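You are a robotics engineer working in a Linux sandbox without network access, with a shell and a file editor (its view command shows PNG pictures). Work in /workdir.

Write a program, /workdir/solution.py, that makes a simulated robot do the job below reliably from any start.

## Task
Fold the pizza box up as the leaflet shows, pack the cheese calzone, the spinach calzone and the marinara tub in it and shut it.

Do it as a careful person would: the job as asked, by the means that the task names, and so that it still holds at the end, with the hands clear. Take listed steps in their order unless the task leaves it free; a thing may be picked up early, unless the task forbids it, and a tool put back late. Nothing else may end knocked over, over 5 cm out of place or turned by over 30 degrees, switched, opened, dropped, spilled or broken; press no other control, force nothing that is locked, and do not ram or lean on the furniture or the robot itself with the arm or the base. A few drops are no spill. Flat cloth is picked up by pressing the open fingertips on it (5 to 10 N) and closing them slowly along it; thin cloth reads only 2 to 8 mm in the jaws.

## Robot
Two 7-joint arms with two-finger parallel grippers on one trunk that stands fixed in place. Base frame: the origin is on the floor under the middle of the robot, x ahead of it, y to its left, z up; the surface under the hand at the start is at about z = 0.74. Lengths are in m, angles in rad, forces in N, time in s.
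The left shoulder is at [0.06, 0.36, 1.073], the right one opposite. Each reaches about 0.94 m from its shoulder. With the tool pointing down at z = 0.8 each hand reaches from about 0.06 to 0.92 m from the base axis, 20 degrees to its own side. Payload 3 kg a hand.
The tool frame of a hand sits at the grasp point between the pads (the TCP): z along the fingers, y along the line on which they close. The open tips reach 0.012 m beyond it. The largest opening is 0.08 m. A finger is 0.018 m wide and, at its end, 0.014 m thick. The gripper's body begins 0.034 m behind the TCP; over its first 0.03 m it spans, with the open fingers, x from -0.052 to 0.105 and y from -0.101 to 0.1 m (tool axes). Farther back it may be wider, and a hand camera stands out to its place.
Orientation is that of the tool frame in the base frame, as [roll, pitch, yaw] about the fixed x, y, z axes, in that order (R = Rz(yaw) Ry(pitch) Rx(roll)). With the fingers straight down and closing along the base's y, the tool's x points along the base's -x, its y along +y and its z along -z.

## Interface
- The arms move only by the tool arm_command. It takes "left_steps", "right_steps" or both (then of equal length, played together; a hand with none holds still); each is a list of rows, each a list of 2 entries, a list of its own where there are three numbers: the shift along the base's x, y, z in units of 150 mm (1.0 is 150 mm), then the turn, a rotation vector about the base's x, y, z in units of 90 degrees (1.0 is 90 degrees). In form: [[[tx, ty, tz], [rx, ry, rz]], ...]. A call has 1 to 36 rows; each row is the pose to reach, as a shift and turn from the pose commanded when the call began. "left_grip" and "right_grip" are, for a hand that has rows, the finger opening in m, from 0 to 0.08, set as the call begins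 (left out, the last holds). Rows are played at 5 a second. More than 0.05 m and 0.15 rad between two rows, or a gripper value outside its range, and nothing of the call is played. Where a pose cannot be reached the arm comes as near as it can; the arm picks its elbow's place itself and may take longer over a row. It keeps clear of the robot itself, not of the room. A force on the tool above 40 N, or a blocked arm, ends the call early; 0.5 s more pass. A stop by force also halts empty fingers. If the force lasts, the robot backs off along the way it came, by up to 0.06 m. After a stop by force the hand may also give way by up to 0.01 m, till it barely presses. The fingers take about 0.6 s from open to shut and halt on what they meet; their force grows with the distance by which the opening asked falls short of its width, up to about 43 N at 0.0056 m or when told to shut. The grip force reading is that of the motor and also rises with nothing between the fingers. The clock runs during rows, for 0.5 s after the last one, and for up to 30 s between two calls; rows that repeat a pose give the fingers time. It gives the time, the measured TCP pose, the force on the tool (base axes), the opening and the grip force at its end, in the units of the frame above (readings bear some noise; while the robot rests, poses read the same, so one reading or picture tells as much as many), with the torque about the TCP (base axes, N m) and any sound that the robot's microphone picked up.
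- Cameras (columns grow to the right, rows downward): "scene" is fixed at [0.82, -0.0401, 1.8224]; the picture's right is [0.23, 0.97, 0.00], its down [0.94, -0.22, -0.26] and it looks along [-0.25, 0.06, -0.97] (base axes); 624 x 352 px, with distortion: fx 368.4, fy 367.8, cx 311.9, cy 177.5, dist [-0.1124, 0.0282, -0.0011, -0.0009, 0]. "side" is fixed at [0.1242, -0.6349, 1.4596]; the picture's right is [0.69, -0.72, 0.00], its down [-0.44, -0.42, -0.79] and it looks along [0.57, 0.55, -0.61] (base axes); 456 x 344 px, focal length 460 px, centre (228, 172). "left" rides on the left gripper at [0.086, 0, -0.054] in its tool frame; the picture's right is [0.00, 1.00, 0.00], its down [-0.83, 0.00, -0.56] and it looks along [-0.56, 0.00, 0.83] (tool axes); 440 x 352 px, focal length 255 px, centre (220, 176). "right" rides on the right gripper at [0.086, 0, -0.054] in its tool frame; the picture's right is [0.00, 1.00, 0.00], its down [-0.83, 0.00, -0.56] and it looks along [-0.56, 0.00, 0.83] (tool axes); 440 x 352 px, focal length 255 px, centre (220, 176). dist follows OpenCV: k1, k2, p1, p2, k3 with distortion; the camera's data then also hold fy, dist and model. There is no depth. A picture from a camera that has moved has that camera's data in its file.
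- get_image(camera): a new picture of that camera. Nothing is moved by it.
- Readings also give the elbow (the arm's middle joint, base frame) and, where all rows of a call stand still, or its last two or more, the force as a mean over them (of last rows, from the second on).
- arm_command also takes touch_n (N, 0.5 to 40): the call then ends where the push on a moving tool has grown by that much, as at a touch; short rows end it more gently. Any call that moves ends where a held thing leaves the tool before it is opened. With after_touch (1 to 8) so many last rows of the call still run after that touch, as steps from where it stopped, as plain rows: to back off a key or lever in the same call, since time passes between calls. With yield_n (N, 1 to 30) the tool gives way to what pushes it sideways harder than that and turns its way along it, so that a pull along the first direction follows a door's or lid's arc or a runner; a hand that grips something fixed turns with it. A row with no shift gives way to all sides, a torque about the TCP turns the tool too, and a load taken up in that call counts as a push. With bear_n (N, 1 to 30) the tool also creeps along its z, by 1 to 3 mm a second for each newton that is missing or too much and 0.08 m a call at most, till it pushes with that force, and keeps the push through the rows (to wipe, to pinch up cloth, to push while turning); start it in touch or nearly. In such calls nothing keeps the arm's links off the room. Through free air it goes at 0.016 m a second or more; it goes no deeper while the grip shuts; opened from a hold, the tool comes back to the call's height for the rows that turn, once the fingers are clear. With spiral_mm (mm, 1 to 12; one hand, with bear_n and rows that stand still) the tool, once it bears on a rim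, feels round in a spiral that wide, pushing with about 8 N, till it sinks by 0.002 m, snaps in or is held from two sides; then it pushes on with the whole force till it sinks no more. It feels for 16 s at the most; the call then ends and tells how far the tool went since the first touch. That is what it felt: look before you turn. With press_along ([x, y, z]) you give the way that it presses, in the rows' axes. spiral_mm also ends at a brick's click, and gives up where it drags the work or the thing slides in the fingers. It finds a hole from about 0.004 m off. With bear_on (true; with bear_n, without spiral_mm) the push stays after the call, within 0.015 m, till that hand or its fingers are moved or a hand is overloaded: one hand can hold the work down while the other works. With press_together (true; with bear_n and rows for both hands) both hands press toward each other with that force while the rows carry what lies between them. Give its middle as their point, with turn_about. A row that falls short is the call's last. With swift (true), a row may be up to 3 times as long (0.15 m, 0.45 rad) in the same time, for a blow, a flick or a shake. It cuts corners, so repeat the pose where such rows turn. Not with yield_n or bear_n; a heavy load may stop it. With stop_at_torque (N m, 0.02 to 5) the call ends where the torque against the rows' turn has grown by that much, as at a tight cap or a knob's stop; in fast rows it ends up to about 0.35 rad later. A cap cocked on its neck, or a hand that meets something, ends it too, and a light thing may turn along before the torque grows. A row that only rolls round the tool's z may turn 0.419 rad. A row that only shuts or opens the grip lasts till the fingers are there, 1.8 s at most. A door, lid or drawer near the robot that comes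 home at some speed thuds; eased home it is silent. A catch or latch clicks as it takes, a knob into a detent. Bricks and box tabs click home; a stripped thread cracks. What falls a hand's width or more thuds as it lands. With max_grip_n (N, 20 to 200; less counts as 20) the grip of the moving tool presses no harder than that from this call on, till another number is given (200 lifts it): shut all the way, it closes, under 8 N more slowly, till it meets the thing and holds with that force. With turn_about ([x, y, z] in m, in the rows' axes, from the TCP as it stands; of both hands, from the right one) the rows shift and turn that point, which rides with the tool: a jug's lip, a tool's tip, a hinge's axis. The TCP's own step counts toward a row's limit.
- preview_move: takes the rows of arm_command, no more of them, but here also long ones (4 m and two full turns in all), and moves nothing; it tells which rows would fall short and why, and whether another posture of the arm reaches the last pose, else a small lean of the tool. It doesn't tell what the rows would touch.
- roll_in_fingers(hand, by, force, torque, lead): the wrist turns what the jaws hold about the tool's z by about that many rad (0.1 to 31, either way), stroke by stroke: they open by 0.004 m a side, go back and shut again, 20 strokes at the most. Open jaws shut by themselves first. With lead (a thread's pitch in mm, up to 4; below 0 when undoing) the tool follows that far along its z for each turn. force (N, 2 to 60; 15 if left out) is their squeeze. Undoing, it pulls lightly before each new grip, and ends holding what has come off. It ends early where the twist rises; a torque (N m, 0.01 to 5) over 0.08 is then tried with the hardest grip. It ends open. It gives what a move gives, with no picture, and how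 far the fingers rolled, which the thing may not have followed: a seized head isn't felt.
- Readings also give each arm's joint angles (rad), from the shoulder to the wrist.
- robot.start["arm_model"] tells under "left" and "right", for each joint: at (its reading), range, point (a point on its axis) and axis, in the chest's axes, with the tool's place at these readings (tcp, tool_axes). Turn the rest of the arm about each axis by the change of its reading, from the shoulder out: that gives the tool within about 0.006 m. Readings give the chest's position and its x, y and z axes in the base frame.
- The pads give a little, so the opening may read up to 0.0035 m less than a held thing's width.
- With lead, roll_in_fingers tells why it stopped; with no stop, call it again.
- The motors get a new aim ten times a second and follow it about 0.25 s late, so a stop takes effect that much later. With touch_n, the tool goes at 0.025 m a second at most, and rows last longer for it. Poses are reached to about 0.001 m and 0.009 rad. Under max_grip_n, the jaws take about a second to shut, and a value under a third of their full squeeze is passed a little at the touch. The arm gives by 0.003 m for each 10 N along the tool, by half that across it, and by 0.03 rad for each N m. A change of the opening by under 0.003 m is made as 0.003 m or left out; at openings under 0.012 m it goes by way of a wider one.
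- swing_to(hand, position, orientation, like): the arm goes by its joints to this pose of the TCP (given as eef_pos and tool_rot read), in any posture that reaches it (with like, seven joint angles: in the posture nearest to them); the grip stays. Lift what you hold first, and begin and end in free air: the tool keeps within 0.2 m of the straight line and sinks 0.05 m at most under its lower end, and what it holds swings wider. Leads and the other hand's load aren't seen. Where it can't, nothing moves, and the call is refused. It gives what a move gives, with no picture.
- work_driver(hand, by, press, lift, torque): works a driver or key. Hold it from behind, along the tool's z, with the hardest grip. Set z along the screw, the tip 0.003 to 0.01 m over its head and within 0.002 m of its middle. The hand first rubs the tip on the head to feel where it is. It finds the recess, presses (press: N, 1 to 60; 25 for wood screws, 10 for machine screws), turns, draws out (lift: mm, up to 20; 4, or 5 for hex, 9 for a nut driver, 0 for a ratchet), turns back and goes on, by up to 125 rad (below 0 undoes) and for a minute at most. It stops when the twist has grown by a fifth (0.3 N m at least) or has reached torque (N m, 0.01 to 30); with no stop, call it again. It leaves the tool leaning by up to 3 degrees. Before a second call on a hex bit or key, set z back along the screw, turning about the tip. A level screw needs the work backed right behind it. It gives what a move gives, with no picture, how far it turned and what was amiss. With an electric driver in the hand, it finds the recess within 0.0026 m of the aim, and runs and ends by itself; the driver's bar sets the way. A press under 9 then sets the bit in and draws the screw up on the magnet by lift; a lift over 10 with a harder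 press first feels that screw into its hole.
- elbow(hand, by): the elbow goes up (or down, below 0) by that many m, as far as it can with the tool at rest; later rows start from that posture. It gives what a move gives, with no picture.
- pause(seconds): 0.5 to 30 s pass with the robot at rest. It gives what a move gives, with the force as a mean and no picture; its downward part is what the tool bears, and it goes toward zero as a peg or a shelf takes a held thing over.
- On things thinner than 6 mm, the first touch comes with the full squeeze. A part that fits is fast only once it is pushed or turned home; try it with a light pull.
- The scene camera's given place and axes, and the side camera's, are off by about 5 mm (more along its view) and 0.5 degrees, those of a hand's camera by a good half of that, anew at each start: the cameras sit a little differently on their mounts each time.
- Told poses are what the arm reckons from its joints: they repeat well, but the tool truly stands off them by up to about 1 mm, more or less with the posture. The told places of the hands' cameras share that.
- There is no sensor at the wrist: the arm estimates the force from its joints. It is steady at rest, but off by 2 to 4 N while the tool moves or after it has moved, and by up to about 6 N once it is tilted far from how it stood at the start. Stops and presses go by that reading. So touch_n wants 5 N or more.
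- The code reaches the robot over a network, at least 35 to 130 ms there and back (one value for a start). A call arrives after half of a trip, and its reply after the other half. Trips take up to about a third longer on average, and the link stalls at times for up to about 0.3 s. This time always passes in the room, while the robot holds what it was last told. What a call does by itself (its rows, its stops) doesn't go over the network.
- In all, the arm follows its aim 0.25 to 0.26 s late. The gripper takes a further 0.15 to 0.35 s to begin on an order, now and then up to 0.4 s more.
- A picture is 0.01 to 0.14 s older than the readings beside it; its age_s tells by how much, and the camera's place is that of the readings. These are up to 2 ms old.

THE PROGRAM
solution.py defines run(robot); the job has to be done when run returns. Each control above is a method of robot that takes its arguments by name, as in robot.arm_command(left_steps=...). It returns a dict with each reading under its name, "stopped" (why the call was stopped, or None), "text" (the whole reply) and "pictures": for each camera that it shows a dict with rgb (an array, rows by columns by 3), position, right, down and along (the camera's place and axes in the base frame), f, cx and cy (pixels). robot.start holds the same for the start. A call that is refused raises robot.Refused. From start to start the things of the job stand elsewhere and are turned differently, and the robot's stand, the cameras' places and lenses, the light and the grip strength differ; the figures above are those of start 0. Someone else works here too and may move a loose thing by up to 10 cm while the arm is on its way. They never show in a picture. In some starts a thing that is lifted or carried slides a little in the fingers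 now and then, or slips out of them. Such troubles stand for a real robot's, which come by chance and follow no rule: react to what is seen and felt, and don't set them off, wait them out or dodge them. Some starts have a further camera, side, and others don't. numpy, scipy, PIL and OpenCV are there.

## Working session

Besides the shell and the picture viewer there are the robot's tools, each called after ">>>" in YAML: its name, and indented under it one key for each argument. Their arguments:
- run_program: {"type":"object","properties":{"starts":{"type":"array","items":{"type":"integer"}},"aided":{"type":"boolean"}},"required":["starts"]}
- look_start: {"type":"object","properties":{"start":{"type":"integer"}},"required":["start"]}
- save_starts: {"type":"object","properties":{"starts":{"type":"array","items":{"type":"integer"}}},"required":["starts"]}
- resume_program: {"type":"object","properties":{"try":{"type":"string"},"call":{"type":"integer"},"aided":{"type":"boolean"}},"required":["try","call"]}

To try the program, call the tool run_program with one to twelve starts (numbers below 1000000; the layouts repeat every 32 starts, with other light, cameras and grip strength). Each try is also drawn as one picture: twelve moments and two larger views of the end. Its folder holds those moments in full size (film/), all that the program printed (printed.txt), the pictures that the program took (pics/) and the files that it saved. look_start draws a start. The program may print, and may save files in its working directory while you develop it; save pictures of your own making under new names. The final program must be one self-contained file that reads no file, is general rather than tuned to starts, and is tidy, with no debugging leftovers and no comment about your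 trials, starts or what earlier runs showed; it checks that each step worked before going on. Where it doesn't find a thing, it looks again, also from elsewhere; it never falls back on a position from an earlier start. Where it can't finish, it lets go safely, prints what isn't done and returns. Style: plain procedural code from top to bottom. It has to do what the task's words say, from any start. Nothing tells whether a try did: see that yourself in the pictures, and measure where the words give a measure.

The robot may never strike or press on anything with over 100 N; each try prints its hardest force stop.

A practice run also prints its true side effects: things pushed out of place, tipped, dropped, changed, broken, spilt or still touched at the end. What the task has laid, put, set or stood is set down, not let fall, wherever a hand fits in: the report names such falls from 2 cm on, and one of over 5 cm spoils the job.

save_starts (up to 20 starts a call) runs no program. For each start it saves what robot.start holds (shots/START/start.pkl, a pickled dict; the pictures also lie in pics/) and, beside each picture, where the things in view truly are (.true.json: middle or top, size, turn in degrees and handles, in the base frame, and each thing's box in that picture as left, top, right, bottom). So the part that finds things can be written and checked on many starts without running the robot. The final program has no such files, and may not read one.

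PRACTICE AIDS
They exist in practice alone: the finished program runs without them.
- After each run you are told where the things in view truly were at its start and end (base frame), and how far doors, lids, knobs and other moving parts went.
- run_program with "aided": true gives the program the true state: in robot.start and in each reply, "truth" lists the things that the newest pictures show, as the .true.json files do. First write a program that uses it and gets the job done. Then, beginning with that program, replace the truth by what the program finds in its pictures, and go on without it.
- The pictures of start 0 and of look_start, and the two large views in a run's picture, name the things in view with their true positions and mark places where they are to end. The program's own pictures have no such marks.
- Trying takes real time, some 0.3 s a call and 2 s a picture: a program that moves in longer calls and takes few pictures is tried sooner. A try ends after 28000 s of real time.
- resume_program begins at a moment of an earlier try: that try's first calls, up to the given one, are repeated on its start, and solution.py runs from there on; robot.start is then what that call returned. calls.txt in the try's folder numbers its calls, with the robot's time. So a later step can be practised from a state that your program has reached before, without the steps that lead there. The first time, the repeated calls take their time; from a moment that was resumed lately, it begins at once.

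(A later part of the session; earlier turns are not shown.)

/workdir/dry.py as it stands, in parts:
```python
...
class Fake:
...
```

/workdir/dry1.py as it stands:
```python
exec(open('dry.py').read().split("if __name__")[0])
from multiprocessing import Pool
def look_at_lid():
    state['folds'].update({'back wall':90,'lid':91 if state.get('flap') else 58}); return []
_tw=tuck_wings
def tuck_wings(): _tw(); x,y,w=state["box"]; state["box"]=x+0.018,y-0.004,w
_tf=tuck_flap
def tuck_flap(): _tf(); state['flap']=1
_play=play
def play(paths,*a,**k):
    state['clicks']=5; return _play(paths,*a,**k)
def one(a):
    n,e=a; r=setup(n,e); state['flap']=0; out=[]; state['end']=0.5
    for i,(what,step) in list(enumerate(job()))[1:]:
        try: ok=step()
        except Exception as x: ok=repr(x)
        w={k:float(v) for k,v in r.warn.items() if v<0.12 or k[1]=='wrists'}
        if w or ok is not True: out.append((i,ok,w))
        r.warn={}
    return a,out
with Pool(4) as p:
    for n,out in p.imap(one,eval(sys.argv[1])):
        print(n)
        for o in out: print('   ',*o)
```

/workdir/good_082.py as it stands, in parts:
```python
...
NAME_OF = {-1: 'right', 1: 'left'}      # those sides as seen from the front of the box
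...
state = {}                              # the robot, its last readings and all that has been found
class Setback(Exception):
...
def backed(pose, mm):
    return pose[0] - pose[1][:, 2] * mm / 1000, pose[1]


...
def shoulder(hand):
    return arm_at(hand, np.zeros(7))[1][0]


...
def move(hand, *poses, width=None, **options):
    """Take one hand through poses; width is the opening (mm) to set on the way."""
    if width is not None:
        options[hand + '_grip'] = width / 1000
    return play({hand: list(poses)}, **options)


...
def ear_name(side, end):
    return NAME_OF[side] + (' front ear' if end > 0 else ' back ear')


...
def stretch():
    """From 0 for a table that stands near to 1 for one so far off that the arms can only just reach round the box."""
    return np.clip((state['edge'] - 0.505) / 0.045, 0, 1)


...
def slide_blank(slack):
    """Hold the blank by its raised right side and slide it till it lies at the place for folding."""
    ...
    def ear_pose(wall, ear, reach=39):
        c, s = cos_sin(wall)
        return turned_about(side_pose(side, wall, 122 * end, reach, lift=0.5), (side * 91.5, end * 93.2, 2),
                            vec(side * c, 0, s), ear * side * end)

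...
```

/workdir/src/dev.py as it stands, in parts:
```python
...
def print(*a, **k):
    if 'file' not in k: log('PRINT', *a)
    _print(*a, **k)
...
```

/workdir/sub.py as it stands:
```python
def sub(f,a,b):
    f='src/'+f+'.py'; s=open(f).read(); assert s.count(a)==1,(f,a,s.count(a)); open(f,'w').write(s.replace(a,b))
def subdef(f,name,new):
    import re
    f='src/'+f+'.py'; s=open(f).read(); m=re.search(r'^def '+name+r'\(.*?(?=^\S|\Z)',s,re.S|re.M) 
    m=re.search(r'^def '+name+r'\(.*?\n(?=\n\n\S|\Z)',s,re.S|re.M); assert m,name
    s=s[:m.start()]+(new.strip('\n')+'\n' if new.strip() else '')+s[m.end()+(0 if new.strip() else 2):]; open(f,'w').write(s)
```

View /workdir/runs/083_start148/film.png

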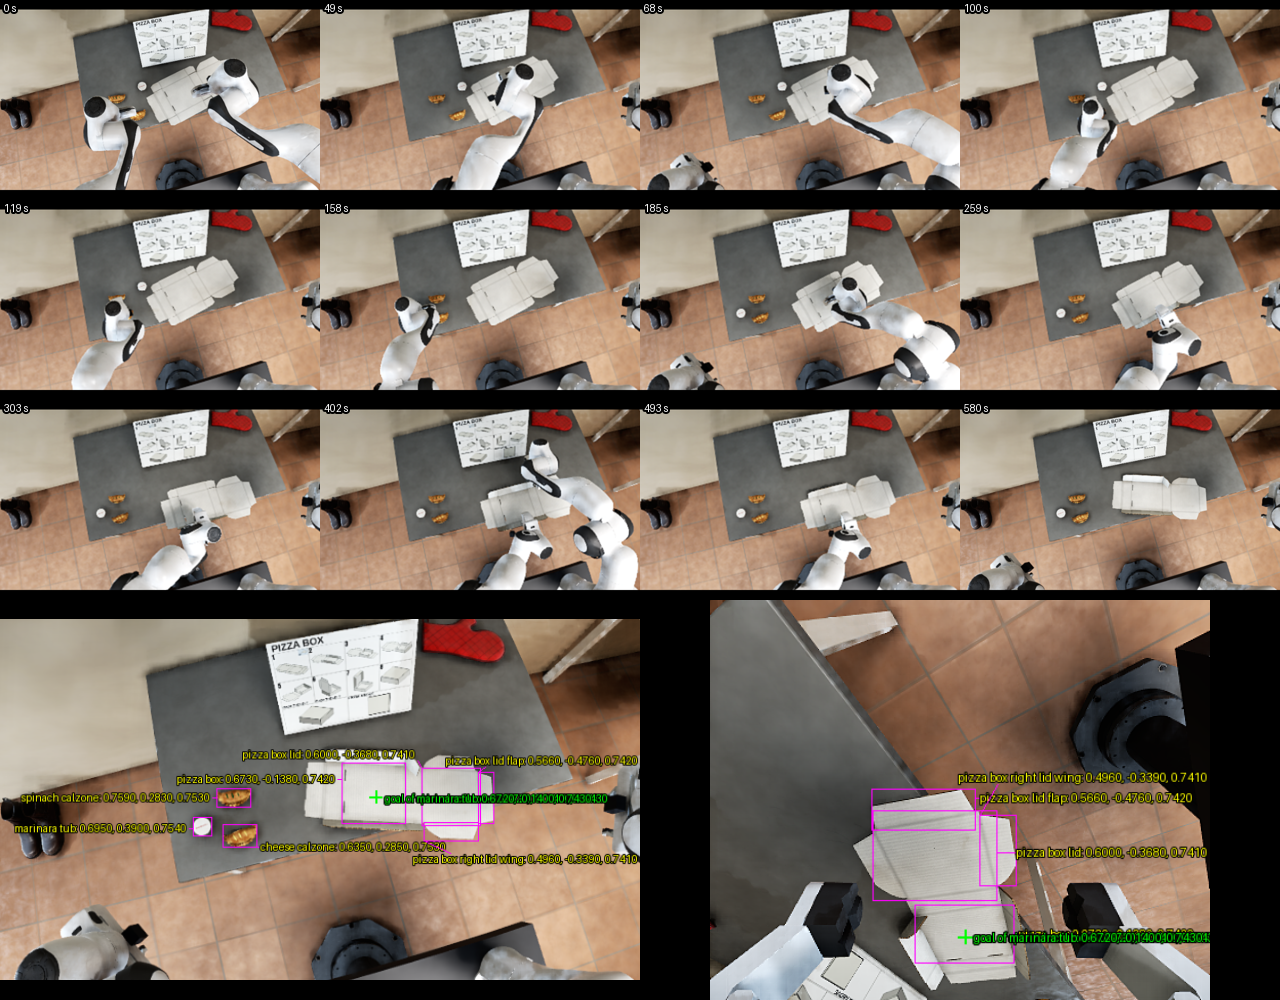

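```bash
cd /workdir && sed -n 128,300p src/f_fold.py
```

```text
    """Go the last bit to a pose, and give up at a touch."""
    if move(hand, pose, touch_n=10):
        if np.linalg.norm(aim(hand)[0] - pose[0]) > 0.004:
            raise Setback('the fingers met something on their way')
        move(hand, pose)


def let_go(hand, width=35, back=70):
    grip(hand, width)
    move(hand, backed(aim(hand), back))


def side_pose(side, angle, y, reach=37, off=0, lift=0):
    """Fingers astride a side wall or its ear at that angle, reach mm from the hinge and off mm from its plane."""
    c, s = cos_sin(angle)
    outward, normal = vec(side * c, 0, s), vec(-side * s, 0, c)
    return on_box(vec(side * 91.5, y, 1.5 + lift) + reach * outward + off * normal, tool_axes(-outward, normal))


def side_arc(side, start, end, y, lift=0):
    return [side_pose(side, angle, y, lift=lift) for angle in sweep(start, end, 7)]


def fork_side(hand, y, angle, tilted=lambda pose: pose):
    """Get the slanted open fingers round the edge of a flat side wall, and close them so that it rises to their angle."""
    side = SIDE_OF[hand]
    c, s = cos_sin(angle)
    short = 52 * (1 - c)
    travel(hand, tilted(side_pose(side, 65, y, 200)))
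    move(hand, tilted(side_pose(side, 55, y, 125)), tilted(side_pose(side, angle, y, 75)), width=104 * s + 18)
    approach(hand, tilted(side_pose(side, angle, y, 35 - short)))
    move(hand, tilted(side_pose(side, angle, y, 37 - short, off=4)))
    grip(hand, 20, rows=2)
    move(hand, tilted(side_pose(side, angle, y, 36)))
    pinch(hand, 'side wall')


def take_side(hand, y):
    """Pinch the side wall, which already stands up, and return its angle."""
    side = SIDE_OF[hand]
    angle = state['folds'][NAME_OF[side] + ' side']
    travel(hand, side_pose(side, 75, y, 190))
    move(hand, side_pose(side, angle, y, 100), side_pose(side, angle, y, 68), width=40)
    approach(hand, side_pose(side, angle, y))
    pinch(hand, 'side wall')
    return angle


def crease_side(hand, y, start):
    """Fold the pinched side wall past the upright, let its crease set, and ease it back."""
    side = SIDE_OF[hand]
    move(hand, *side_arc(side, start, 106, y, lift=3))
    still_pinched(hand, 'side wall')
    wait(SET_TIME)
    move(hand, *side_arc(side, 106, 57, y, lift=2))
    grip(hand, 15)
    move(hand, side_pose(side, 57, y))
    let_go(hand, 40, 70 - 30 * stretch())


def crease_side_again(hand):
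    park(OTHER[hand])
    crease_side(hand, 0, take_side(hand, 0))


def fold_right_side():
    if state['folds']['right side'] > 30:
        return crease_side_again('left')
    drag_blank()
    park('right')
    fork_side('left', fork_spot(), 25)
    crease_side('left', fork_spot(), 25)


def fold_left_side():
    """Tip the blank over the table's edge by its right side, so that the left side comes off the table."""
    def tilted(pose, part=1.0):
        return turned_about(pose, edge, vec(0, -1, 0), part * (20 + 10 * stretch()))

    slide_blank(5)
    if state['folds']['left side'] > 30:
        return crease_side_again('right')
    park('right')
    edge = vec((state['edge'] - state['box'][0]) * 1000, 0, 0)
    move('left', *side_arc(-1, take_side('left', 40), 75, 40))
    move('left', *[tilted(aim('left'), part) for part in sweep(0, 1, 0.25)])
    still_pinched('left', 'side wall')
    y = -50 - 20 * stretch()
    fork_side('right', y, 28, tilted)
    let_go('left', 40)
    move('left', (aim('left')[0] + (0, 0.15, 0.1), aim('left')[1]))
    park('left')
    move('right', side_pose(1, 60, y, lift=3), step=0.015)
    crease_side('right', y, 60)


def fold_ear(hand, end):
    """Pinch an ear, raise its side wall by it and fold it inward."""
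    side = SIDE_OF[hand]
    wall, ear = state['folds'][NAME_OF[side] + ' side'] + 12, state['folds'][ear_name(side, end)]

    def ear_pose(wall, ear, reach=39):
        c, s = cos_sin(wall)
        return turned_about(side_pose(side, wall, 122 * end, reach, lift=0.5), (side * 91.5, end * 93.2, 2),
                            vec(side * c, 0, s), ear * side * end)

    travel(hand, ear_pose(80, ear, 190))
    move(hand, ear_pose(wall, ear, 100), ear_pose(wall, ear, 68), width=52)
    approach(hand, ear_pose(wall, ear))
    pinch(hand, 'ear')
    move(hand, *[ear_pose(angle, ear) for angle in sweep(wall, 84, 7)],
         *[ear_pose(84, angle) for angle in sweep(ear, 108, 7)])
    still_pinched(hand, 'ear')
    wait(SET_TIME)
    move(hand, *[ear_pose(*angles) for angles in sweep((84, 108), (67, 55), 7)])
    let_go(hand, 36, 60)


def fold_ears(hand):
    """Fold in both ears of one side wall, while the other hand keeps the box from turning."""
    slide_blank(20)
    if hand == 'right':
        park('right')
        take_side('left', 0)
    else:
        touch_card(20, -290, leaning(25, -1))
        move('right', raised(aim('right'), -6))
    for end in (-1, 1):
        if state['folds'][ear_name(SIDE_OF[hand], end)] < 45:
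            fold_ear(hand, end)
    park(hand)
    let_go(OTHER[hand], 40 if hand == 'right' else 70)


def raise_front_wall():
    """Pin the floor with the right hand; a left fingertip lifts the front wall from below, where it overhangs."""
    def tip_at(reach, angle, pitch=50, ahead=0):
        c, s = cos_sin(pitch)
        axes = tool_axes((0, -c, -s), vec(-1, 0, 0))
        c, s = cos_sin(angle)
        return on_box(vec(x, 96.6 + reach * c + ahead, 1.5 + reach * s) - axes @ (9, 0, 12), axes)

    slide_blank(8)
    x = np.clip((state['edge'] - box_point((0, 190, 0))[0]) * 1000 - 27, -90, -85)      # beside the table and the tab
    touch_card(0, -45, leaning(15, -1))
    travel('left', tip_at(240, 52))
    move('left', tip_at(170, 45), tip_at(140, 10), tip_at(101, -6.5, ahead=25), width=0)
    approach('left', tip_at(101, -6.5))
    move('right', raised(aim('right'), -9))
    move('left', tip_at(102, 5), tip_at(98, 16), tip_at(91, 28), step=0.008)
    # the hand flattens as the wall rises, so that the wall's end stays clear of the palm
    rising = [tip_at(80, 45, 45), tip_at(70, 60, 32), tip_at(58, 76, 26), tip_at(46, 90, 30)]
    move('left', *rising, tip_at(42, 103, 34), step=0.012, twist=0.07)
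    wait(SET_TIME)
    move('left', *rising[::-1], tip_at(180, 50), step=0.015)
    move('right', raised(aim('right'), 100))
    park('right')


def stand_sides_upright():
    """Bring both side walls upright and return the pose in which the right hand keeps them so, by their back ears."""
    def on_ears(angle, down):
        c, s = cos_sin(angle)
        return on_box((22 + 60.7 * c, -108, 60.7 * s - 31.5 - down), leaning(15, -1))

    park('left')
    travel('right', on_box((0, -160, 200), leaning(15, -1)))
    move('left', *side_arc(-1, take_side('left', 45), 90, 45))
    move('right', on_ears(88.6, -60), on_ears(88.6, -10), width=0)
    move('right', on_ears(88.6, 0), *[on_ears(angle, 3) for angle in (90, 100, 110, 118, 124)], on_ears(124, 5), step=0.005)
    grip('left', 25)
    move('left', side_pose(-1, 88, 45, 130))
    move('right', on_ears(124, 9))
```

```bash
cd /workdir && cat build.sh | head -20; ./build.sh dev 'LAST=4'; for r in runs/*start20 runs/*start116 runs/*start52 runs/*start84; do [ -f $r/log.txt ] && { echo $r; grep "STEP 1 " $r/log.txt | cut -c1-110; sed -n '/STEP 3 /,/STEP 5 /p' $r/log.txt | grep "FIT\|PRINT\|STEP\|fold_ear" | cut -c1-150; }; done 2>/dev/null | tail -40
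```

```text
#!/bin/bash
# ./build.sh            -> final solution.py
# ./build.sh dev 'USE_TRUTH=1;RESUME=("036_start27",5);LAST=9'
cd /workdir; cat src/[a-c]_*.py src/d_look.py src/[e-g]_*.py > main.py
if [ "$1" = dev ]; then (cat main.py; echo "USE_TRUTH=0;EXP=None;PROBE=();PROBECAM='left';RESUME=None;LAST=99;$2"; cat src/dev.py) > solution.py; else cp main.py solution.py; fi
python3 solution.py; wc -l main.py
1668 main.py
[204] pinch:243<fold_ear:1257  R(105.2 123.4 39.0) F(3.6 1.7 1.5) op2.6/43.2
[205] fold_ear:1258<fold_ears:1277  R(68.3 85.1 44.1) F(-1.3 0.2 1.9) op2.5/42.8
[208] fold_ear:1262<fold_ears:1277  R(84.8 111.1 47.8) F(-0.1 -0.5 1.3) op2.5/43.1
[209] let_go:1156<fold_ear:1263  R(84.8 111.1 46.6) F(-0.5 -0.5 -0.8) op35.5/0.0
[210] let_go:1157<fold_ear:1263  R(108.9 110.6 102.1) F(-0.3 -0.6 -0.9) op35.5/0.0
[213] let_go:1156<fold_ears:1279  L(-112.9 0.5 32.7) F(-0.0 -1.5 -2.8) op39.6/0.1
[214] let_go:1157<fold_ears:1279  L(-153.9 0.6 88.3) F(1.6 -3.9 -3.1) op39.6/0.0
FIT [23, 24] share 0.93 at (602.3 -178.5 0.4) err (2.3 1.3 0.4) {'left back ear': (57, 54.6), 'left front ear': (56, 55.0)} TRUE {}
==== STEP 5 call 224 t=512.6 cpu=34: fold in the right ears 
runs/073_start20
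runs/074_start20
runs/075_start20
runs/079_start116
==== STEP 1 call 33 t=66.5 cpu=16: move the food out of the way edge 0.5519 end 0.498 mount {'left': array([ 1
==== STEP 3 call 142 t=274.7 cpu=31: fold up the left side 
FIT [19, 20] share 0.94 at (592.4 -179.8 -0.1) err (1.4 2.0 -0.1) {} TRUE {}
FIT [21, 22] share 0.88 at (595.1 -180.5 -0.1) err (1.1 0.3 -0.1) {'left side': (57, 55.6)} TRUE {'right side': 59.7}
==== STEP 4 call 193 t=386.6 cpu=33: fold in the left ears 
[196] take_side:1191<fold_ears:1272  L(-130.3 0.7 56.7) F(0.3 1.9 -0.3) op39.8/0.1
[199] travel:271<fold_ear:1255 SW R(124.5 -123.5 189.1) F(-0.2 0.7 0.4) op79.7/0.0
[200] fold_ear:1256<fold_ears:1278  R(115.9 -121.1 65.4) F(-0.6 1.2 2.3) op51.7/0.0
[201] approach:1150<fold_ear:1257  R(105.5 -120.9 38.7) F(0.9 -0.6 2.1) op51.7/0.1
[202] pinch:243<fold_ear:1258  R(105.5 -120.6 38.8) F(-0.8 0.9 2.5) op2.8/22.1
[203] fold_ear:1259<fold_ears:1278  R(68.0 -82.4 44.1) F(-3.4 4.2 3.2) op2.8/23.7
[206] fold_ear:1263<fold_ears:1278  R(85.1 -108.1 47.8) F(-1.4 2.6 2.9) op2.8/23.2
[207] let_go:1157<fold_ear:1264  R(85.0 -108.1 47.8) F(-0.1 1.1 0.3) op35.8/0.0
[208] let_go:1158<fold_ear:1264  R(108.3 -108.2 102.7) F(3.2 1.5 -0.1) op35.8/0.0
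[209] travel:267<fold_ear:1255  R(109.0 -108.2 180.0) F(0.6 2.1 -0.3) op35.8/0.0
[210] travel:271<fold_ear:1255 SW R(124.7 121.9 189.2) F(0.9 -0.3 -0.8) op35.8/0.0
[211] fold_ear:1256<fold_ears:1278  R(116.3 121.9 66.1) F(0.6 0.4 2.6) op51.8/0.1
[212] approach:1150<fold_ear:1257  R(104.8 121.7 38.4) F(0.2 0.6 2.5) op51.8/0.1
[213] pinch:243<fold_ear:1258  R(104.7 121.5 38.7) F(-0.1 -0.3 2.9) op2.7/23.4
[214] fold_ear:1259<fold_ears:1278  R(68.8 84.9 44.1) F(2.1 3.3 0.8) op2.7/23.1
[217] fold_ear:1263<fold_ears:1278  R(84.8 110.1 47.2) F(2.9 -0.6 1.1) op2.8/22.3
[218] let_go:1157<fold_ear:1264  R(84.8 110.1 47.2) F(0.5 -2.0 0.5) op35.8/0.0
[219] let_go:1158<fold_ear:1264  R(108.0 110.1 102.3) F(1.1 2.0 1.8) op35.8/0.1
[222] let_go:1157<fold_ears:1280  L(-113.3 -0.4 31.9) F(0.1 2.0 -0.8) op39.8/0.1
[223] let_go:1158<fold_ears:1280  L(-153.0 -0.5 88.7) F(1.2 1.7 -2.4) op39.8/0.1
FIT [23, 24] share 0.88 at (595.1 -180.1 0.1) err (1.1 0.7 0.1) {'left back ear': (58, 55.0), 'left front ear': (55, 55.1)} TRUE {}
==== STEP 5 call 233 t=529.2 cpu=35: fold in the right ears 
```

>>> run_program:
  starts: [148]
  aided: true

```text
start 148: the program ran to its end; ended at 526 s after 231 calls; force stops 0; side effects: none; picture: runs/084_start148/film.png
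truly, at the start (base frame, m): pizza box middle [0.689, -0.115, 0.741], turned -167.0 degrees; cheese calzone middle [0.626, 0.18, 0.753], turned 95.0 degrees; pizza box inside top [0.689, -0.116, 0.743], turned -167.0 degrees; spinach calzone middle [0.759, 0.283, 0.753], turned 82.0 degrees; marinara tub middle [0.796, 0.114, 0.754], turned -83.0 degrees; pizza box right side middle [0.574, -0.142, 0.741], turned to 0.0 degrees (shut 90.0, open 0.0); pizza box right back ear middle [0.603, -0.261, 0.741], turned to 0.0 degrees (shut 90.0, open 0.0); pizza box back wall middle [0.718, -0.234, 0.741], turned to -0.0 degrees (shut 90.0, open 0.0); pizza box inner wall middle [0.647, 0.063, 0.741], turned to -0.0 degrees (shut 90.0, open 0.0); pizza box right front ear middle [0.546, -0.023, 0.741], turned to -0.0 degrees (shut 90.0, open 0.0); pizza box right lid wing middle [0.641, -0.378, 0.741], turned to 0.0 degrees (shut 90.0, open 0.0); pizza box wall top middle [0.653, 0.034, 0.741], turned to -0.0 degrees (shut 90.0, open 0.0); pizza box front wall middle [0.66, 0.005, 0.741], turned to -0.0 degrees (shut 90.0, open 0.0); pizza box lid middle [0.745, -0.349, 0.741], turned to 0.0 degrees (shut 90.0, open 0.0); pizza box left side middle [0.804, -0.087, 0.741], turned to 0.0 degrees (shut 90.0, open 0.0); pizza box left back ear middle [0.832, -0.206, 0.741], turned to 0.0 degrees (shut 90.0, open 0.0)
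truly, at the end (base frame, m): pizza box middle [0.595, -0.178, 0.742], turned -179.0 degrees; cheese calzone middle [0.636, 0.285, 0.753], turned 95.0 degrees; pizza box inside top [0.595, -0.18, 0.743], turned -179.0 degrees; spinach calzone middle [0.759, 0.283, 0.753], turned 82.0 degrees; marinara tub middle [0.696, 0.39, 0.754], turned -82.0 degrees; pizza box left back ear middle [0.681, -0.287, 0.777], turned to 55.0 degrees (shut 90.0, open 0.0); pizza box right side middle [0.488, -0.18, 0.763], turned to 55.0 degrees (shut 90.0, open 0.0); pizza box left side middle [0.7, -0.177, 0.765], turned to 60.3 degrees (shut 90.0, open 0.0); pizza box right back ear middle [0.49, -0.303, 0.763], turned to 0.1 degrees (shut 90.0, open 0.0); pizza box back wall middle [0.597, -0.302, 0.742], turned to -0.3 degrees (shut 90.0, open 0.0); pizza box left front ear middle [0.677, -0.067, 0.776], turned to 55.3 degrees (shut 90.0, open 0.0); pizza box right front ear middle [0.487, -0.057, 0.763], turned to -0.0 degrees (shut 90.0, open 0.0); pizza box front wall middle [0.593, -0.055, 0.742], turned to 0.3 degrees (shut 90.0, open 0.0); pizza box wall top middle [0.593, -0.025, 0.742], turned to -0.0 degrees (shut 90.0, open 0.0); pizza box inner wall middle [0.593, 0.004, 0.742], turned to -0.0 degrees (shut 90.0, open 0.0); pizza box lid middle [0.599, -0.42, 0.741], turned to 0.2 degrees (shut 90.0, open 0.0)
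truly, parts that move: pizza box right side turns from 90 (shut) to 0 (open) degrees: 0 at the start, 0 to 103.3 on the way, 55 at the end; pizza box right back ear turns from 90 (shut) to 0 (open) degrees: 0 at the start, 0 to 0.1 on the way, 0.1 at the end; pizza box back wall turns from 90 (shut) to 0 (open) degrees: -0 at the start, -0.7 to 0.2 on the way, -0.3 at the end; pizza box inner wall turns from 90 (shut) to 0 (open) degrees: -0 at the start, -0 to -0 on the way, -0 at the end; pizza box right front ear turns from 90 (shut) to 0 (open) degrees: -0 at the start, -0 to -0 on the way, -0 at the end; pizza box right lid wing turns from 90 (shut) to 0 (open) degrees: 0 at the start, 0 to 0 on the way, 0 at the end; pizza box wall top turns from 90 (shut) to 0 (open) degrees: -0 at the start, -0 to -0 on the way, -0 at the end; pizza box front wall turns from 90 (shut) to 0 (open) degrees: -0 at the start, -0 to 0.6 on the way, 0.3 at the end
```

```bash
cd /workdir; sed -n '/STEP 3 /,$p' runs/084_start148/log.txt | grep "FIT\|PRINT\|STEP\|fold_ear\|approach" | cut -c1-150 | head -20; sed -n 170,200p runs/083_start148/calls.txt | tr '\n' ';'; cat > solution.py <<'EOF'
def run(robot):
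    print(robot.start['text'])
    r = robot.get_image(camera='scene')
    for t in r.get('truth', []):
        if t['name'] in ('pizza box', 'pizza box left side', 'pizza box right side'):
            print({k: t[k] for k in t if k in ('name', 'centre', 'yaw', 'now')})
EOF
```

```text
==== STEP 3 call 141 t=271.8 cpu=31: fold up the left side 
[144] approach:1174<take_side:1216  L(-113.1 -0.2 31.9) F(-0.2 -0.1 -1.9) op39.6/0.0
FIT [19, 20] share 0.92 at (593.1 -178.3 0.5) err (2.1 2.5 0.5) {} TRUE {}
[159] approach:1174<take_side:1216  L(-111.9 40.1 31.8) F(1.4 -0.1 -0.5) op39.6/0.0
[165] approach:1174<fork_side:1203  R(87.8 -71.0 92.8) F(1.0 0.4 0.3) op67.1/0.1
FIT [21, 22] share 0.89 at (596.0 -179.8 0.7) err (1.0 1.0 -0.3) {'left side': (56, 54.8)} TRUE {'right side': 59.1}
==== STEP 4 call 192 t=385.0 cpu=33: fold in the left ears 
[195] take_side:1215<fold_ears:1296  L(-130.7 -0.3 56.8) F(1.6 0.1 -0.7) op39.6/0.1
[196] approach:1174<take_side:1216  L(-113.8 -1.4 31.1) F(0.5 0.4 -0.1) op39.6/0.1
[198] travel:271<fold_ear:1279 SW R(124.6 -122.8 188.8) F(0.7 0.1 0.1) op79.6/0.0
[199] fold_ear:1280<fold_ears:1302  R(116.9 -121.8 65.6) F(-0.5 0.5 1.2) op51.7/0.1
[200] approach:1174<fold_ear:1281  R(105.7 -121.2 38.7) F(-0.1 -0.4 2.0) op51.7/0.1
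[201] pinch:243<fold_ear:1282  R(105.8 -121.3 38.6) F(-0.0 -0.1 1.8) op2.6/31.5
[202] fold_ear:1283<fold_ears:1302  L(-112.3 -2.1 31.0) F(4.2 -4.1 -1.9) op2.6/31.3 R(67.4 -83.1 44.3) F(-3.9 1.4 3.5) op2.6/31.1
[205] fold_ear:1287<fold_ears:1302  R(84.8 -108.7 48.0) F(-3.2 1.4 2.9) op2.6/31.5
[206] let_go:1181<fold_ear:1288  R(85.0 -108.8 47.5) F(-0.1 0.6 0.5) op35.6/0.0
[207] let_go:1182<fold_ear:1288  R(108.0 -109.0 102.4) F(0.3 -0.7 -0.5) op35.6/0.0
[208] travel:267<fold_ear:1279  R(108.2 -109.6 180.4) F(-0.2 -0.7 -0.1) op35.6/0.0
[209] travel:271<fold_ear:1279 SW R(124.1 122.2 189.1) F(1.7 -1.3 0.7) op35.6/0.0
[210] fold_ear:1280<fold_ears:1302  R(116.8 121.8 65.4) F(0.6 -0.8 1.1) op51.7/0.1
170 380.9 s get_image;171 383.3 s swing_to;172 384.4 s pause;173 384.5 s get_image;174 388.9 s swing_to;175 392.1 s swing_to;176 393.5 s arm_command;177 396.1 s arm_command;178 397.9 s arm_command;179 400.4 s swing_to;180 401.8 s arm_command;181 403.6 s arm_command;182 405.8 s arm_command;183 410.2 s arm_command;184 440.8 s pause;185 446.4 s pause;186 448.7 s arm_command;187 450.3 s arm_command;188 452.1 s arm_command;189 453.1 s arm_command;190 454.7 s swing_to;191 455.9 s arm_command;192 457.5 s arm_command;193 459.1 s arm_command;194 459.9 s arm_command;195 460.7 s arm_command;196 461.5 s arm_command;197 462.4 s arm_command;198 463.6 s arm_command;199 467.7 s swing_to;200 469.1 s arm_command;
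```

>>> resume_program:
  try: "083_start148"
  call: 192
  aided: true

```text
start 148: the program ran to its end; ended at 458 s after 1 calls; force stops 0; side effects: none; picture: runs/085_start148/film.png
truly, at the start (base frame, m): pizza box middle [0.689, -0.115, 0.741], turned -167.0 degrees; cheese calzone middle [0.626, 0.18, 0.753], turned 95.0 degrees; pizza box inside top [0.689, -0.116, 0.743], turned -167.0 degrees; spinach calzone middle [0.759, 0.283, 0.753], turned 82.0 degrees; marinara tub middle [0.796, 0.114, 0.754], turned -83.0 degrees; pizza box right side middle [0.574, -0.142, 0.741], turned to 0.0 degrees (shut 90.0, open 0.0); pizza box right back ear middle [0.603, -0.261, 0.741], turned to 0.0 degrees (shut 90.0, open 0.0); pizza box back wall middle [0.718, -0.234, 0.741], turned to -0.0 degrees (shut 90.0, open 0.0); pizza box inner wall middle [0.647, 0.063, 0.741], turned to -0.0 degrees (shut 90.0, open 0.0); pizza box right front ear middle [0.546, -0.023, 0.741], turned to -0.0 degrees (shut 90.0, open 0.0); pizza box right lid wing middle [0.641, -0.378, 0.741], turned to 0.0 degrees (shut 90.0, open 0.0); pizza box wall top middle [0.653, 0.034, 0.741], turned to -0.0 degrees (shut 90.0, open 0.0); pizza box front wall middle [0.66, 0.005, 0.741], turned to -0.0 degrees (shut 90.0, open 0.0); pizza box lid middle [0.745, -0.349, 0.741], turned to 0.0 degrees (shut 90.0, open 0.0); pizza box left side middle [0.804, -0.087, 0.741], turned to 0.0 degrees (shut 90.0, open 0.0); pizza box left back ear middle [0.832, -0.206, 0.741], turned to 0.0 degrees (shut 90.0, open 0.0)
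truly, at the end (base frame, m): pizza box middle [0.594, -0.178, 0.742], turned -180.0 degrees; cheese calzone middle [0.635, 0.285, 0.753], turned 96.0 degrees; pizza box inside top [0.594, -0.18, 0.743], turned -180.0 degrees; spinach calzone middle [0.759, 0.283, 0.753], turned 82.0 degrees; marinara tub middle [0.695, 0.39, 0.754], turned -82.0 degrees; pizza box right side middle [0.488, -0.179, 0.764], turned to 55.7 degrees (shut 90.0, open 0.0); pizza box left front ear middle [0.698, -0.055, 0.765], turned to 0.4 degrees (shut 90.0, open 0.0); pizza box right back ear middle [0.489, -0.301, 0.763], turned to 0.1 degrees (shut 90.0, open 0.0); pizza box right front ear middle [0.487, -0.056, 0.763], turned to -0.0 degrees (shut 90.0, open 0.0); pizza box left side middle [0.699, -0.177, 0.765], turned to 59.9 degrees (shut 90.0, open 0.0); pizza box front wall middle [0.594, -0.055, 0.742], turned to 0.1 degrees (shut 90.0, open 0.0); pizza box wall top middle [0.593, -0.025, 0.742], turned to -0.0 degrees (shut 90.0, open 0.0); pizza box back wall middle [0.595, -0.301, 0.742], turned to -0.0 degrees (shut 90.0, open 0.0); pizza box inner wall middle [0.593, 0.005, 0.742], turned to -0.0 degrees (shut 90.0, open 0.0); pizza box left back ear middle [0.679, -0.288, 0.776], turned to 54.5 degrees (shut 90.0, open 0.0); pizza box right lid wing middle [0.488, -0.423, 0.742], turned to 0.0 degrees (shut 90.0, open 0.0)
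truly, parts that move: pizza box right side turns from 90 (shut) to 0 (open) degrees: 0 at the start, 0 to 103.4 on the way, 55.7 at the end; pizza box right back ear turns from 90 (shut) to 0 (open) degrees: 0 at the start, 0 to 0.2 on the way, 0.1 at the end; pizza box back wall turns from 90 (shut) to 0 (open) degrees: -0 at the start, -0.8 to 0.1 on the way, -0 at the end; pizza box inner wall turns from 90 (shut) to 0 (open) degrees: -0 at the start, -0 to -0 on the way, -0 at the end; pizza box right front ear turns from 90 (shut) to 0 (open) degrees: -0 at the start, -0 to -0 on the way, -0 at the end; pizza box right lid wing turns from 90 (shut) to 0 (open) degrees: 0 at the start, 0 to 0 on the way, 0 at the end; pizza box wall top turns from 90 (shut) to 0 (open) degrees: -0 at the start, -0 to -0 on the way, -0 at the end; pizza box front wall turns from 90 (shut) to 0 (open) degrees: -0 at the start, -0 to 0.5 on the way, 0.1 at the end
t: 457.5
left_eef_pos: [0.481, -0.1806, 0.7721]
left_tool_rot: [2.536, -0.003, 1.578]
left_contact_force: [1.4, -2.2, -1.9]
left_mean force: [1.35, -2.37, -1.71]
left_ft_torque: [0.1, -0.2, 0.19]
left_opening: 0.0227
left_finger_force: 0.1
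left_joint angles: [0.852, 0.805, 0.113, 1.737, -1.262, 0.585, 0.44]
left_elbow: [0.2401, 0.1401, 1.2329]
right_eef_pos: [0.7238, -0.0556, 0.8434]
right_tool_rot: [2.761, -0.002, -1.566]
right_contact_force: [0.8, -0.2, 1.0]
right_mean force: [0.74, -0.13, 0.96]
right_ft_torque: [0.1, 0.09, -0.01]
right_opening: 0.0517
right_finger_force: 0.1
right_joint angles: [0.368, 1.279, 0.065, 0.553, 0.08, 1.663, -1.185]
right_elbow: [0.362, -0.237, 1.0852]
left joints allow a turn about the tool's z of: [4.014, -2.967]
chest position: [-0.0, 0.0001, 1.0729]
chest axes: [[1.0, 0.0, 0.0], [0.0, 1.0, 0.0], [0.0, 0.0, 1.0]]
{'name': 'pizza box', 'centre': [0.594, -0.178, 0.742], 'yaw': -180.0}
{'name': 'pizza box right side', 'centre': [0.488, -0.179, 0.764], 'now': 55.7}
{'name': 'pizza box left side', 'centre': [0.699, -0.177, 0.765], 'now': 59.9}
```

```bash
cd /workdir && ./build.sh && cmp solution.py good_082.py
```

```text
1668 main.py
```

```bash
cd /workdir && cat > t25.py <<'EOF'
exec(open('dry1.py').read().split("with Pool")[0])
far={}
_chk=Fake.chk
def chk(s,h,room):
    w=[f.function+':'+str(f.lineno) for f in inspect.stack(0)[2:9] if f.function not in('play','move','grip','<listcomp>','travel','view','approach')][0]
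    d=np.linalg.norm(backed(s.p[h],207)[0]-shoulder(h))
    if d>0.775: far[w,h]=max(far.get((w,h),0),round(float(d),3))
Fake.chk=chk
_fp=fold_place
def fold_place(): x,y,w=_fp(); return x+0.005,y+0.002,w
print(one((20,0.552))); print(far)
EOF
export OMP_NUM_THREADS=1 OPENBLAS_NUM_THREADS=1; timeout 60 python3 t25.py 2>&1 | tail -3 | cut -c1-700
cat > p.py <<'EOF'
from sub import *
sub('f_fold','''    wall, ear = state['folds'][NAME_OF[side] + ' side'] + 12, state['folds'][ear_name(side, end)]
''','''    wall = state['folds'][NAME_OF[side] + ' side'] + 12 + 4 * stretch()     # a more upright hand reaches farther
    ear = state['folds'][ear_name(side, end)]
''')
sub('f_fold','''    move(hand, ear_pose(wall, ear, 100), ear_pose(wall, ear, 68), width=52)
''','''    move(hand, ear_pose(wall + 2 * stretch(), ear, 100), ear_pose(wall, ear, 68), width=52)
''')
sub('f_fold','''    slide_blank(20)
''','''    slide_blank(20 - 8 * stretch())
''')
EOF
PYTHONPATH=. python3 p.py && ./build.sh && timeout 60 python3 t25.py 2>&1 | tail -3 | cut -c1-700; diff solution.py good_082.py
```

```text
((20, 0.552), [(11, "KeyError('shade')", {}), (12, "KeyError('shade')", {}), (13, "KeyError('shade')", {})])
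{('hover_over:952', 'left'): 0.777, ('carry:978', 'left'): 0.779, ('carry:979', 'left'): 0.783, ('carry:981', 'left'): 0.783, ('squeeze:928', 'left'): 0.783, ('squeeze:929', 'left'): 0.783, ('squeeze:930', 'left'): 0.783, ('bring:966', 'left'): 0.782, ('locate_box:707', 'left'): 0.787, ('crease_side:1227', 'right'): 0.78, ('crease_side:1228', 'right'): 0.78, ('crease_side:1229', 'right'): 0.78, ('let_go:1181', 'right'): 0.78, ('let_go:1182', 'right'): 0.797, ('locate_box:707', 'right'): 0.793, ('fold_ear:1280', 'right'): 0.8, ('fold_ear:1281', 'right'): 0.785, ('pinch:243', 'right'): 0.785, ('park:285', 'right'): 0.784, ('fold_ear:1283', 'left'): 0.791, ('raise_lid:1432', 'left'): 0.783, ('r
1669 main.py
((20, 0.552), [(11, "KeyError('shade')", {}), (12, "KeyError('shade')", {}), (13, "KeyError('shade')", {})])
{('hover_over:952', 'left'): 0.777, ('carry:978', 'left'): 0.779, ('carry:979', 'left'): 0.783, ('carry:981', 'left'): 0.783, ('squeeze:928', 'left'): 0.783, ('squeeze:929', 'left'): 0.783, ('squeeze:930', 'left'): 0.783, ('bring:966', 'left'): 0.782, ('locate_box:707', 'left'): 0.787, ('crease_side:1227', 'right'): 0.78, ('crease_side:1228', 'right'): 0.78, ('crease_side:1229', 'right'): 0.78, ('let_go:1181', 'right'): 0.78, ('let_go:1182', 'right'): 0.797, ('locate_box:707', 'right'): 0.793, ('park:285', 'right'): 0.784, ('fold_ear:1284', 'left'): 0.791, ('raise_lid:1433', 'left'): 0.783, ('raise_lid:1434', 'left'): 0.779, ('tuck_flap:1536', 'left'): 0.78, ('tuck_flap:1537', 'left'): 0.791
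1272,1273c1272
<     wall = state['folds'][NAME_OF[side] + ' side'] + 12 + 4 * stretch()     # a more upright hand reaches farther
<     ear = state['folds'][ear_name(side, end)]
---
>     wall, ear = state['folds'][NAME_OF[side] + ' side'] + 12, state['folds'][ear_name(side, end)]
1281c1280
<     move(hand, ear_pose(wall + 2 * stretch(), ear, 100), ear_pose(wall, ear, 68), width=52)
---
>     move(hand, ear_pose(wall, ear, 100), ear_pose(wall, ear, 68), width=52)
1294c1293
<     slide_blank(20 - 8 * stretch())
---
>     slide_blank(20)
```

```bash
cd /workdir && sed -i "s/^print(one/_su=setup\ndef setup(n,e):\n    r=_su(n,e); [i.update(shade=0) for i in state['food']]; return r\nprint(one/; s/print(far)/print({k:v for k,v in far.items() if v>0.786})/" t25.py && OMP_NUM_THREADS=1 timeout 60 python3 t25.py 2>&1 | tail -2; cp solution.py good_086.py; awk 'length>125' solution.py | wc -l; grep -n -i "pickle\|open(\|truth\|DEV\|import" solution.py
```

```text
((20, 0.552), [])
{('locate_box:707', 'left'): 0.787, ('let_go:1182', 'right'): 0.797, ('locate_box:707', 'right'): 0.793, ('fold_ear:1284', 'left'): 0.791, ('tuck_flap:1537', 'left'): 0.791, ('tuck_flap:1538', 'left'): 0.788}
1
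7:import itertools
9:import cv2
10:import numpy as np
11:from scipy.spatial.transform import Rotation
```

>>> run_program:
  starts: [180,212,244]

```text
start 180: the program ran to its end; ended at 1443 s after 593 calls; force stops 0; side effects: none; picture: runs/086_start180/film.png
truly, at the start (base frame, m): pizza box middle [0.689, -0.115, 0.741], turned -167.0 degrees; cheese calzone middle [0.626, 0.18, 0.753], turned 95.0 degrees; pizza box inside top [0.689, -0.116, 0.743], turned -167.0 degrees; spinach calzone middle [0.759, 0.282, 0.753], turned 82.0 degrees; marinara tub middle [0.796, 0.114, 0.754], turned -83.0 degrees; pizza box right back ear middle [0.602, -0.261, 0.741], turned to 0.0 degrees (shut 90.0, open 0.0); pizza box back wall middle [0.717, -0.235, 0.741], turned to -0.0 degrees (shut 90.0, open 0.0); pizza box right side middle [0.574, -0.142, 0.741], turned to 0.0 degrees (shut 90.0, open 0.0); pizza box right lid wing middle [0.641, -0.378, 0.741], turned to 0.0 degrees (shut 90.0, open 0.0); pizza box lid middle [0.745, -0.35, 0.741], turned to 0.0 degrees (shut 90.0, open 0.0); pizza box left back ear middle [0.832, -0.207, 0.741], turned to 0.0 degrees (shut 90.0, open 0.0); pizza box right front ear middle [0.546, -0.023, 0.741], turned to -0.0 degrees (shut 90.0, open 0.0); pizza box inner wall middle [0.647, 0.063, 0.741], turned to -0.0 degrees (shut 90.0, open 0.0); pizza box left side middle [0.804, -0.087, 0.741], turned to 0.0 degrees (shut 90.0, open 0.0); pizza box left lid wing middle [0.851, -0.328, 0.741], turned to 0.0 degrees (shut 90.0, open 0.0); pizza box front wall middle [0.66, 0.005, 0.741], turned to -0.0 degrees (shut 90.0, open 0.0)
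truly, at the end (base frame, m): pizza box middle [0.664, -0.002, 0.741], turned 90.0 degrees; cheese calzone middle [0.638, 0.032, 0.756], turned 180.0 degrees; pizza box inside top [0.663, -0.002, 0.743], turned 90.0 degrees; spinach calzone middle [0.637, -0.037, 0.756], turned -1.0 degrees; marinara tub middle [0.717, -0.003, 0.757], turned -83.0 degrees
truly, parts that move: pizza box right back ear turns from 90 (shut) to 0 (open) degrees: 0 at the start, 0 to 123.3 on the way, 89.6 at the end; pizza box back wall turns from 90 (shut) to 0 (open) degrees: -0 at the start, -1.1 to 90.4 on the way, 90 at the end; pizza box right side turns from 90 (shut) to 0 (open) degrees: 0 at the start, 0 to 103.3 on the way, 89.5 at the end; pizza box right lid wing turns from 90 (shut) to 0 (open) degrees: 0 at the start, -0.1 to 115 on the way, 88 at the end; pizza box lid turns from 90 (shut) to 0 (open) degrees: 0 at the start, -1.8 to 92.1 on the way, 92.1 at the end; pizza box left back ear turns from 90 (shut) to 0 (open) degrees: 0 at the start, -0.2 to 125.7 on the way, 89.6 at the end; pizza box right front ear turns from 90 (shut) to 0 (open) degrees: -0 at the start, -0.7 to 107.2 on the way, 89.6 at the end; pizza box inner wall turns from 90 (shut) to 0 (open) degrees: -0 at the start, -0 to 111.1 on the way, 89.7 at the end
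The box is folded, packed and shut.

start 212: the program ran to its end; ended at 1482 s after 596 calls; force stops 0; side effects: none; picture: runs/086_start212/film.png
truly, at the start (base frame, m): pizza box middle [0.689, -0.115, 0.741], turned -167.0 degrees; cheese calzone middle [0.626, 0.18, 0.753], turned 95.0 degrees; pizza box inside top [0.689, -0.116, 0.743], turned -167.0 degrees; spinach calzone middle [0.759, 0.282, 0.753], turned 82.0 degrees; marinara tub middle [0.796, 0.114, 0.754], turned -83.0 degrees; pizza box right side middle [0.574, -0.142, 0.741], turned to 0.0 degrees (shut 90.0, open 0.0); pizza box back wall middle [0.717, -0.235, 0.741], turned to -0.0 degrees (shut 90.0, open 0.0); pizza box right back ear middle [0.602, -0.261, 0.741], turned to 0.0 degrees (shut 90.0, open 0.0); pizza box front wall middle [0.66, 0.005, 0.741], turned to -0.0 degrees (shut 90.0, open 0.0); pizza box right front ear middle [0.546, -0.023, 0.741], turned to -0.0 degrees (shut 90.0, open 0.0); pizza box wall top middle [0.653, 0.034, 0.741], turned to -0.0 degrees (shut 90.0, open 0.0); pizza box left side middle [0.804, -0.087, 0.741], turned to 0.0 degrees (shut 90.0, open 0.0); pizza box inner wall middle [0.647, 0.063, 0.741], turned to -0.0 degrees (shut 90.0, open 0.0); pizza box left back ear middle [0.832, -0.207, 0.741], turned to 0.0 degrees (shut 90.0, open 0.0); pizza box left front ear middle [0.775, 0.032, 0.741], turned to -0.0 degrees (shut 90.0, open 0.0); pizza box lid middle [0.745, -0.35, 0.741], turned to 0.0 degrees (shut 90.0, open 0.0)
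truly, at the end (base frame, m): pizza box middle [0.662, 0.002, 0.741], turned 88.0 degrees; cheese calzone middle [0.638, 0.038, 0.756], turned 177.0 degrees; pizza box inside top [0.66, 0.002, 0.743], turned 88.0 degrees; spinach calzone middle [0.635, -0.034, 0.756], turned -2.0 degrees; marinara tub middle [0.713, -0.001, 0.757], turned -81.0 degrees
truly, parts that move: pizza box right side turns from 90 (shut) to 0 (open) degrees: 0 at the start, 0 to 103.9 on the way, 89.5 at the end; pizza box back wall turns from 90 (shut) to 0 (open) degrees: -0 at the start, -1 to 90.4 on the way, 89.7 at the end; pizza box right back ear turns from 90 (shut) to 0 (open) degrees: 0 at the start, 0 to 126.6 on the way, 89.6 at the end; pizza box front wall turns from 90 (shut) to 0 (open) degrees: -0 at the start, -0 to 97.7 on the way, 89.5 at the end; pizza box right front ear turns from 90 (shut) to 0 (open) degrees: -0 at the start, -0.6 to 107.8 on the way, 89.6 at the end; pizza box wall top turns from 90 (shut) to 0 (open) degrees: -0 at the start, -0 to 98.3 on the way, 90.2 at the end; pizza box left side turns from 90 (shut) to 0 (open) degrees: 0 at the start, 0 to 102.8 on the way, 89.5 at the end; pizza box inner wall turns from 90 (shut) to 0 (open) degrees: -0 at the start, -0 to 110.5 on the way, 89.1 at the end
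The box is folded, packed and shut.

start 244: the program ran to its end; ended at 1520 s after 615 calls; force stops 0; side effects: none; picture: runs/086_start244/film.png
truly, at the start (base frame, m): pizza box middle [0.689, -0.115, 0.741], turned -167.0 degrees; cheese calzone middle [0.626, 0.18, 0.753], turned 95.0 degrees; pizza box inside top [0.689, -0.116, 0.743], turned -167.0 degrees; spinach calzone middle [0.759, 0.283, 0.753], turned 82.0 degrees; marinara tub middle [0.796, 0.114, 0.754], turned -83.0 degrees; pizza box right side middle [0.574, -0.142, 0.741], turned to 0.0 degrees (shut 90.0, open 0.0); pizza box right back ear middle [0.603, -0.261, 0.741], turned to 0.0 degrees (shut 90.0, open 0.0); pizza box right front ear middle [0.546, -0.023, 0.741], turned to -0.0 degrees (shut 90.0, open 0.0); pizza box back wall middle [0.718, -0.234, 0.741], turned to -0.0 degrees (shut 90.0, open 0.0); pizza box front wall middle [0.66, 0.005, 0.741], turned to -0.0 degrees (shut 90.0, open 0.0); pizza box wall top middle [0.653, 0.034, 0.741], turned to -0.0 degrees (shut 90.0, open 0.0); pizza box inner wall middle [0.647, 0.063, 0.741], turned to -0.0 degrees (shut 90.0, open 0.0); pizza box left side middle [0.804, -0.087, 0.741], turned to 0.0 degrees (shut 90.0, open 0.0); pizza box right lid wing middle [0.641, -0.378, 0.741], turned to 0.0 degrees (shut 90.0, open 0.0); pizza box left back ear middle [0.832, -0.206, 0.741], turned to 0.0 degrees (shut 90.0, open 0.0); pizza box lid middle [0.745, -0.349, 0.741], turned to 0.0 degrees (shut 90.0, open 0.0)
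truly, at the end (base frame, m): pizza box middle [0.662, -0.002, 0.741], turned 90.0 degrees; cheese calzone middle [0.636, 0.032, 0.756], turned 179.0 degrees; pizza box inside top [0.66, -0.002, 0.743], turned 90.0 degrees; marinara tub middle [0.716, -0.003, 0.757], turned -82.0 degrees
truly, parts that move: pizza box right side turns from 90 (shut) to 0 (open) degrees: 0 at the start, 0 to 104 on the way, 89.5 at the end; pizza box right back ear turns from 90 (shut) to 0 (open) degrees: 0 at the start, -0.5 to 126.1 on the way, 89.6 at the end; pizza box right front ear turns from 90 (shut) to 0 (open) degrees: -0 at the start, -0 to 107.8 on the way, 89.6 at the end; pizza box back wall turns from 90 (shut) to 0 (open) degrees: -0 at the start, -1.2 to 90.5 on the way, 89.7 at the end; pizza box front wall turns from 90 (shut) to 0 (open) degrees: -0 at the start, -0 to 97.1 on the way, 89.5 at the end; pizza box wall top turns from 90 (shut) to 0 (open) degrees: -0 at the start, -0 to 98.3 on the way, 90.1 at the end; pizza box inner wall turns from 90 (shut) to 0 (open) degrees: -0 at the start, -0 to 110.2 on the way, 89.1 at the end; pizza box left side turns from 90 (shut) to 0 (open) degrees: 0 at the start, 0 to 102 on the way, 89.5 at the end
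The box is folded, packed and shut.
```

```bash
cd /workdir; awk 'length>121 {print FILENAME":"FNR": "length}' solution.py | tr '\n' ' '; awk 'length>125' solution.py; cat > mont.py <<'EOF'
import glob,sys,cv2,numpy as np
runs=[d for p in sys.argv[1:] for d in sorted(glob.glob('runs/'+p))]
tiles=[]
for d in runs:
    pics=sorted(glob.glob(d+'/pics/*_left.png'))[1:]
    def gold(f):
        i=cv2.imread(f).astype(float)[60:270,120:320]; b,g,r=i[...,0],i[...,1],i[...,2]
        return ((r-b>0.45*(r+b))&(g-b>0.25*(r-b))&(r>70)).sum()
    late=pics[-7:-4]; packed=late[-1]
    a=cv2.resize(cv2.imread(packed)[40:300,90:350],(200,200)); b=cv2.resize(cv2.imread(pics[-2])[20:320,70:370],(200,200))
    t=np.hstack([a,b]); cv2.putText(t,d[9:],(3,14),0,.5,(0,255,0),2); tiles.append(t)
while len(tiles)%3: tiles.append(np.zeros_like(tiles[0]))
cv2.imwrite('m.png',np.vstack([np.hstack(tiles[i:i+3]) for i in range(0,len(tiles),3)]))
EOF
python3 mont.py '082_*' '083_start14[45]' '083_start15*' '086_*'
```

```text
solution.py:730: 125 solution.py:746: 123 solution.py:840: 122 solution.py:845: 128 solution.py:1055: 123 solution.py:1197: 122 solution.py:1343: 124 solution.py:1473: 122 solution.py:1510: 124 solution.py:1646: 122         if (points[:, 2] - TABLE_Z - value_at(tight, points)).min() < 0.002 or (twist and item['kind'] != 'tub' and width < 78):
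```

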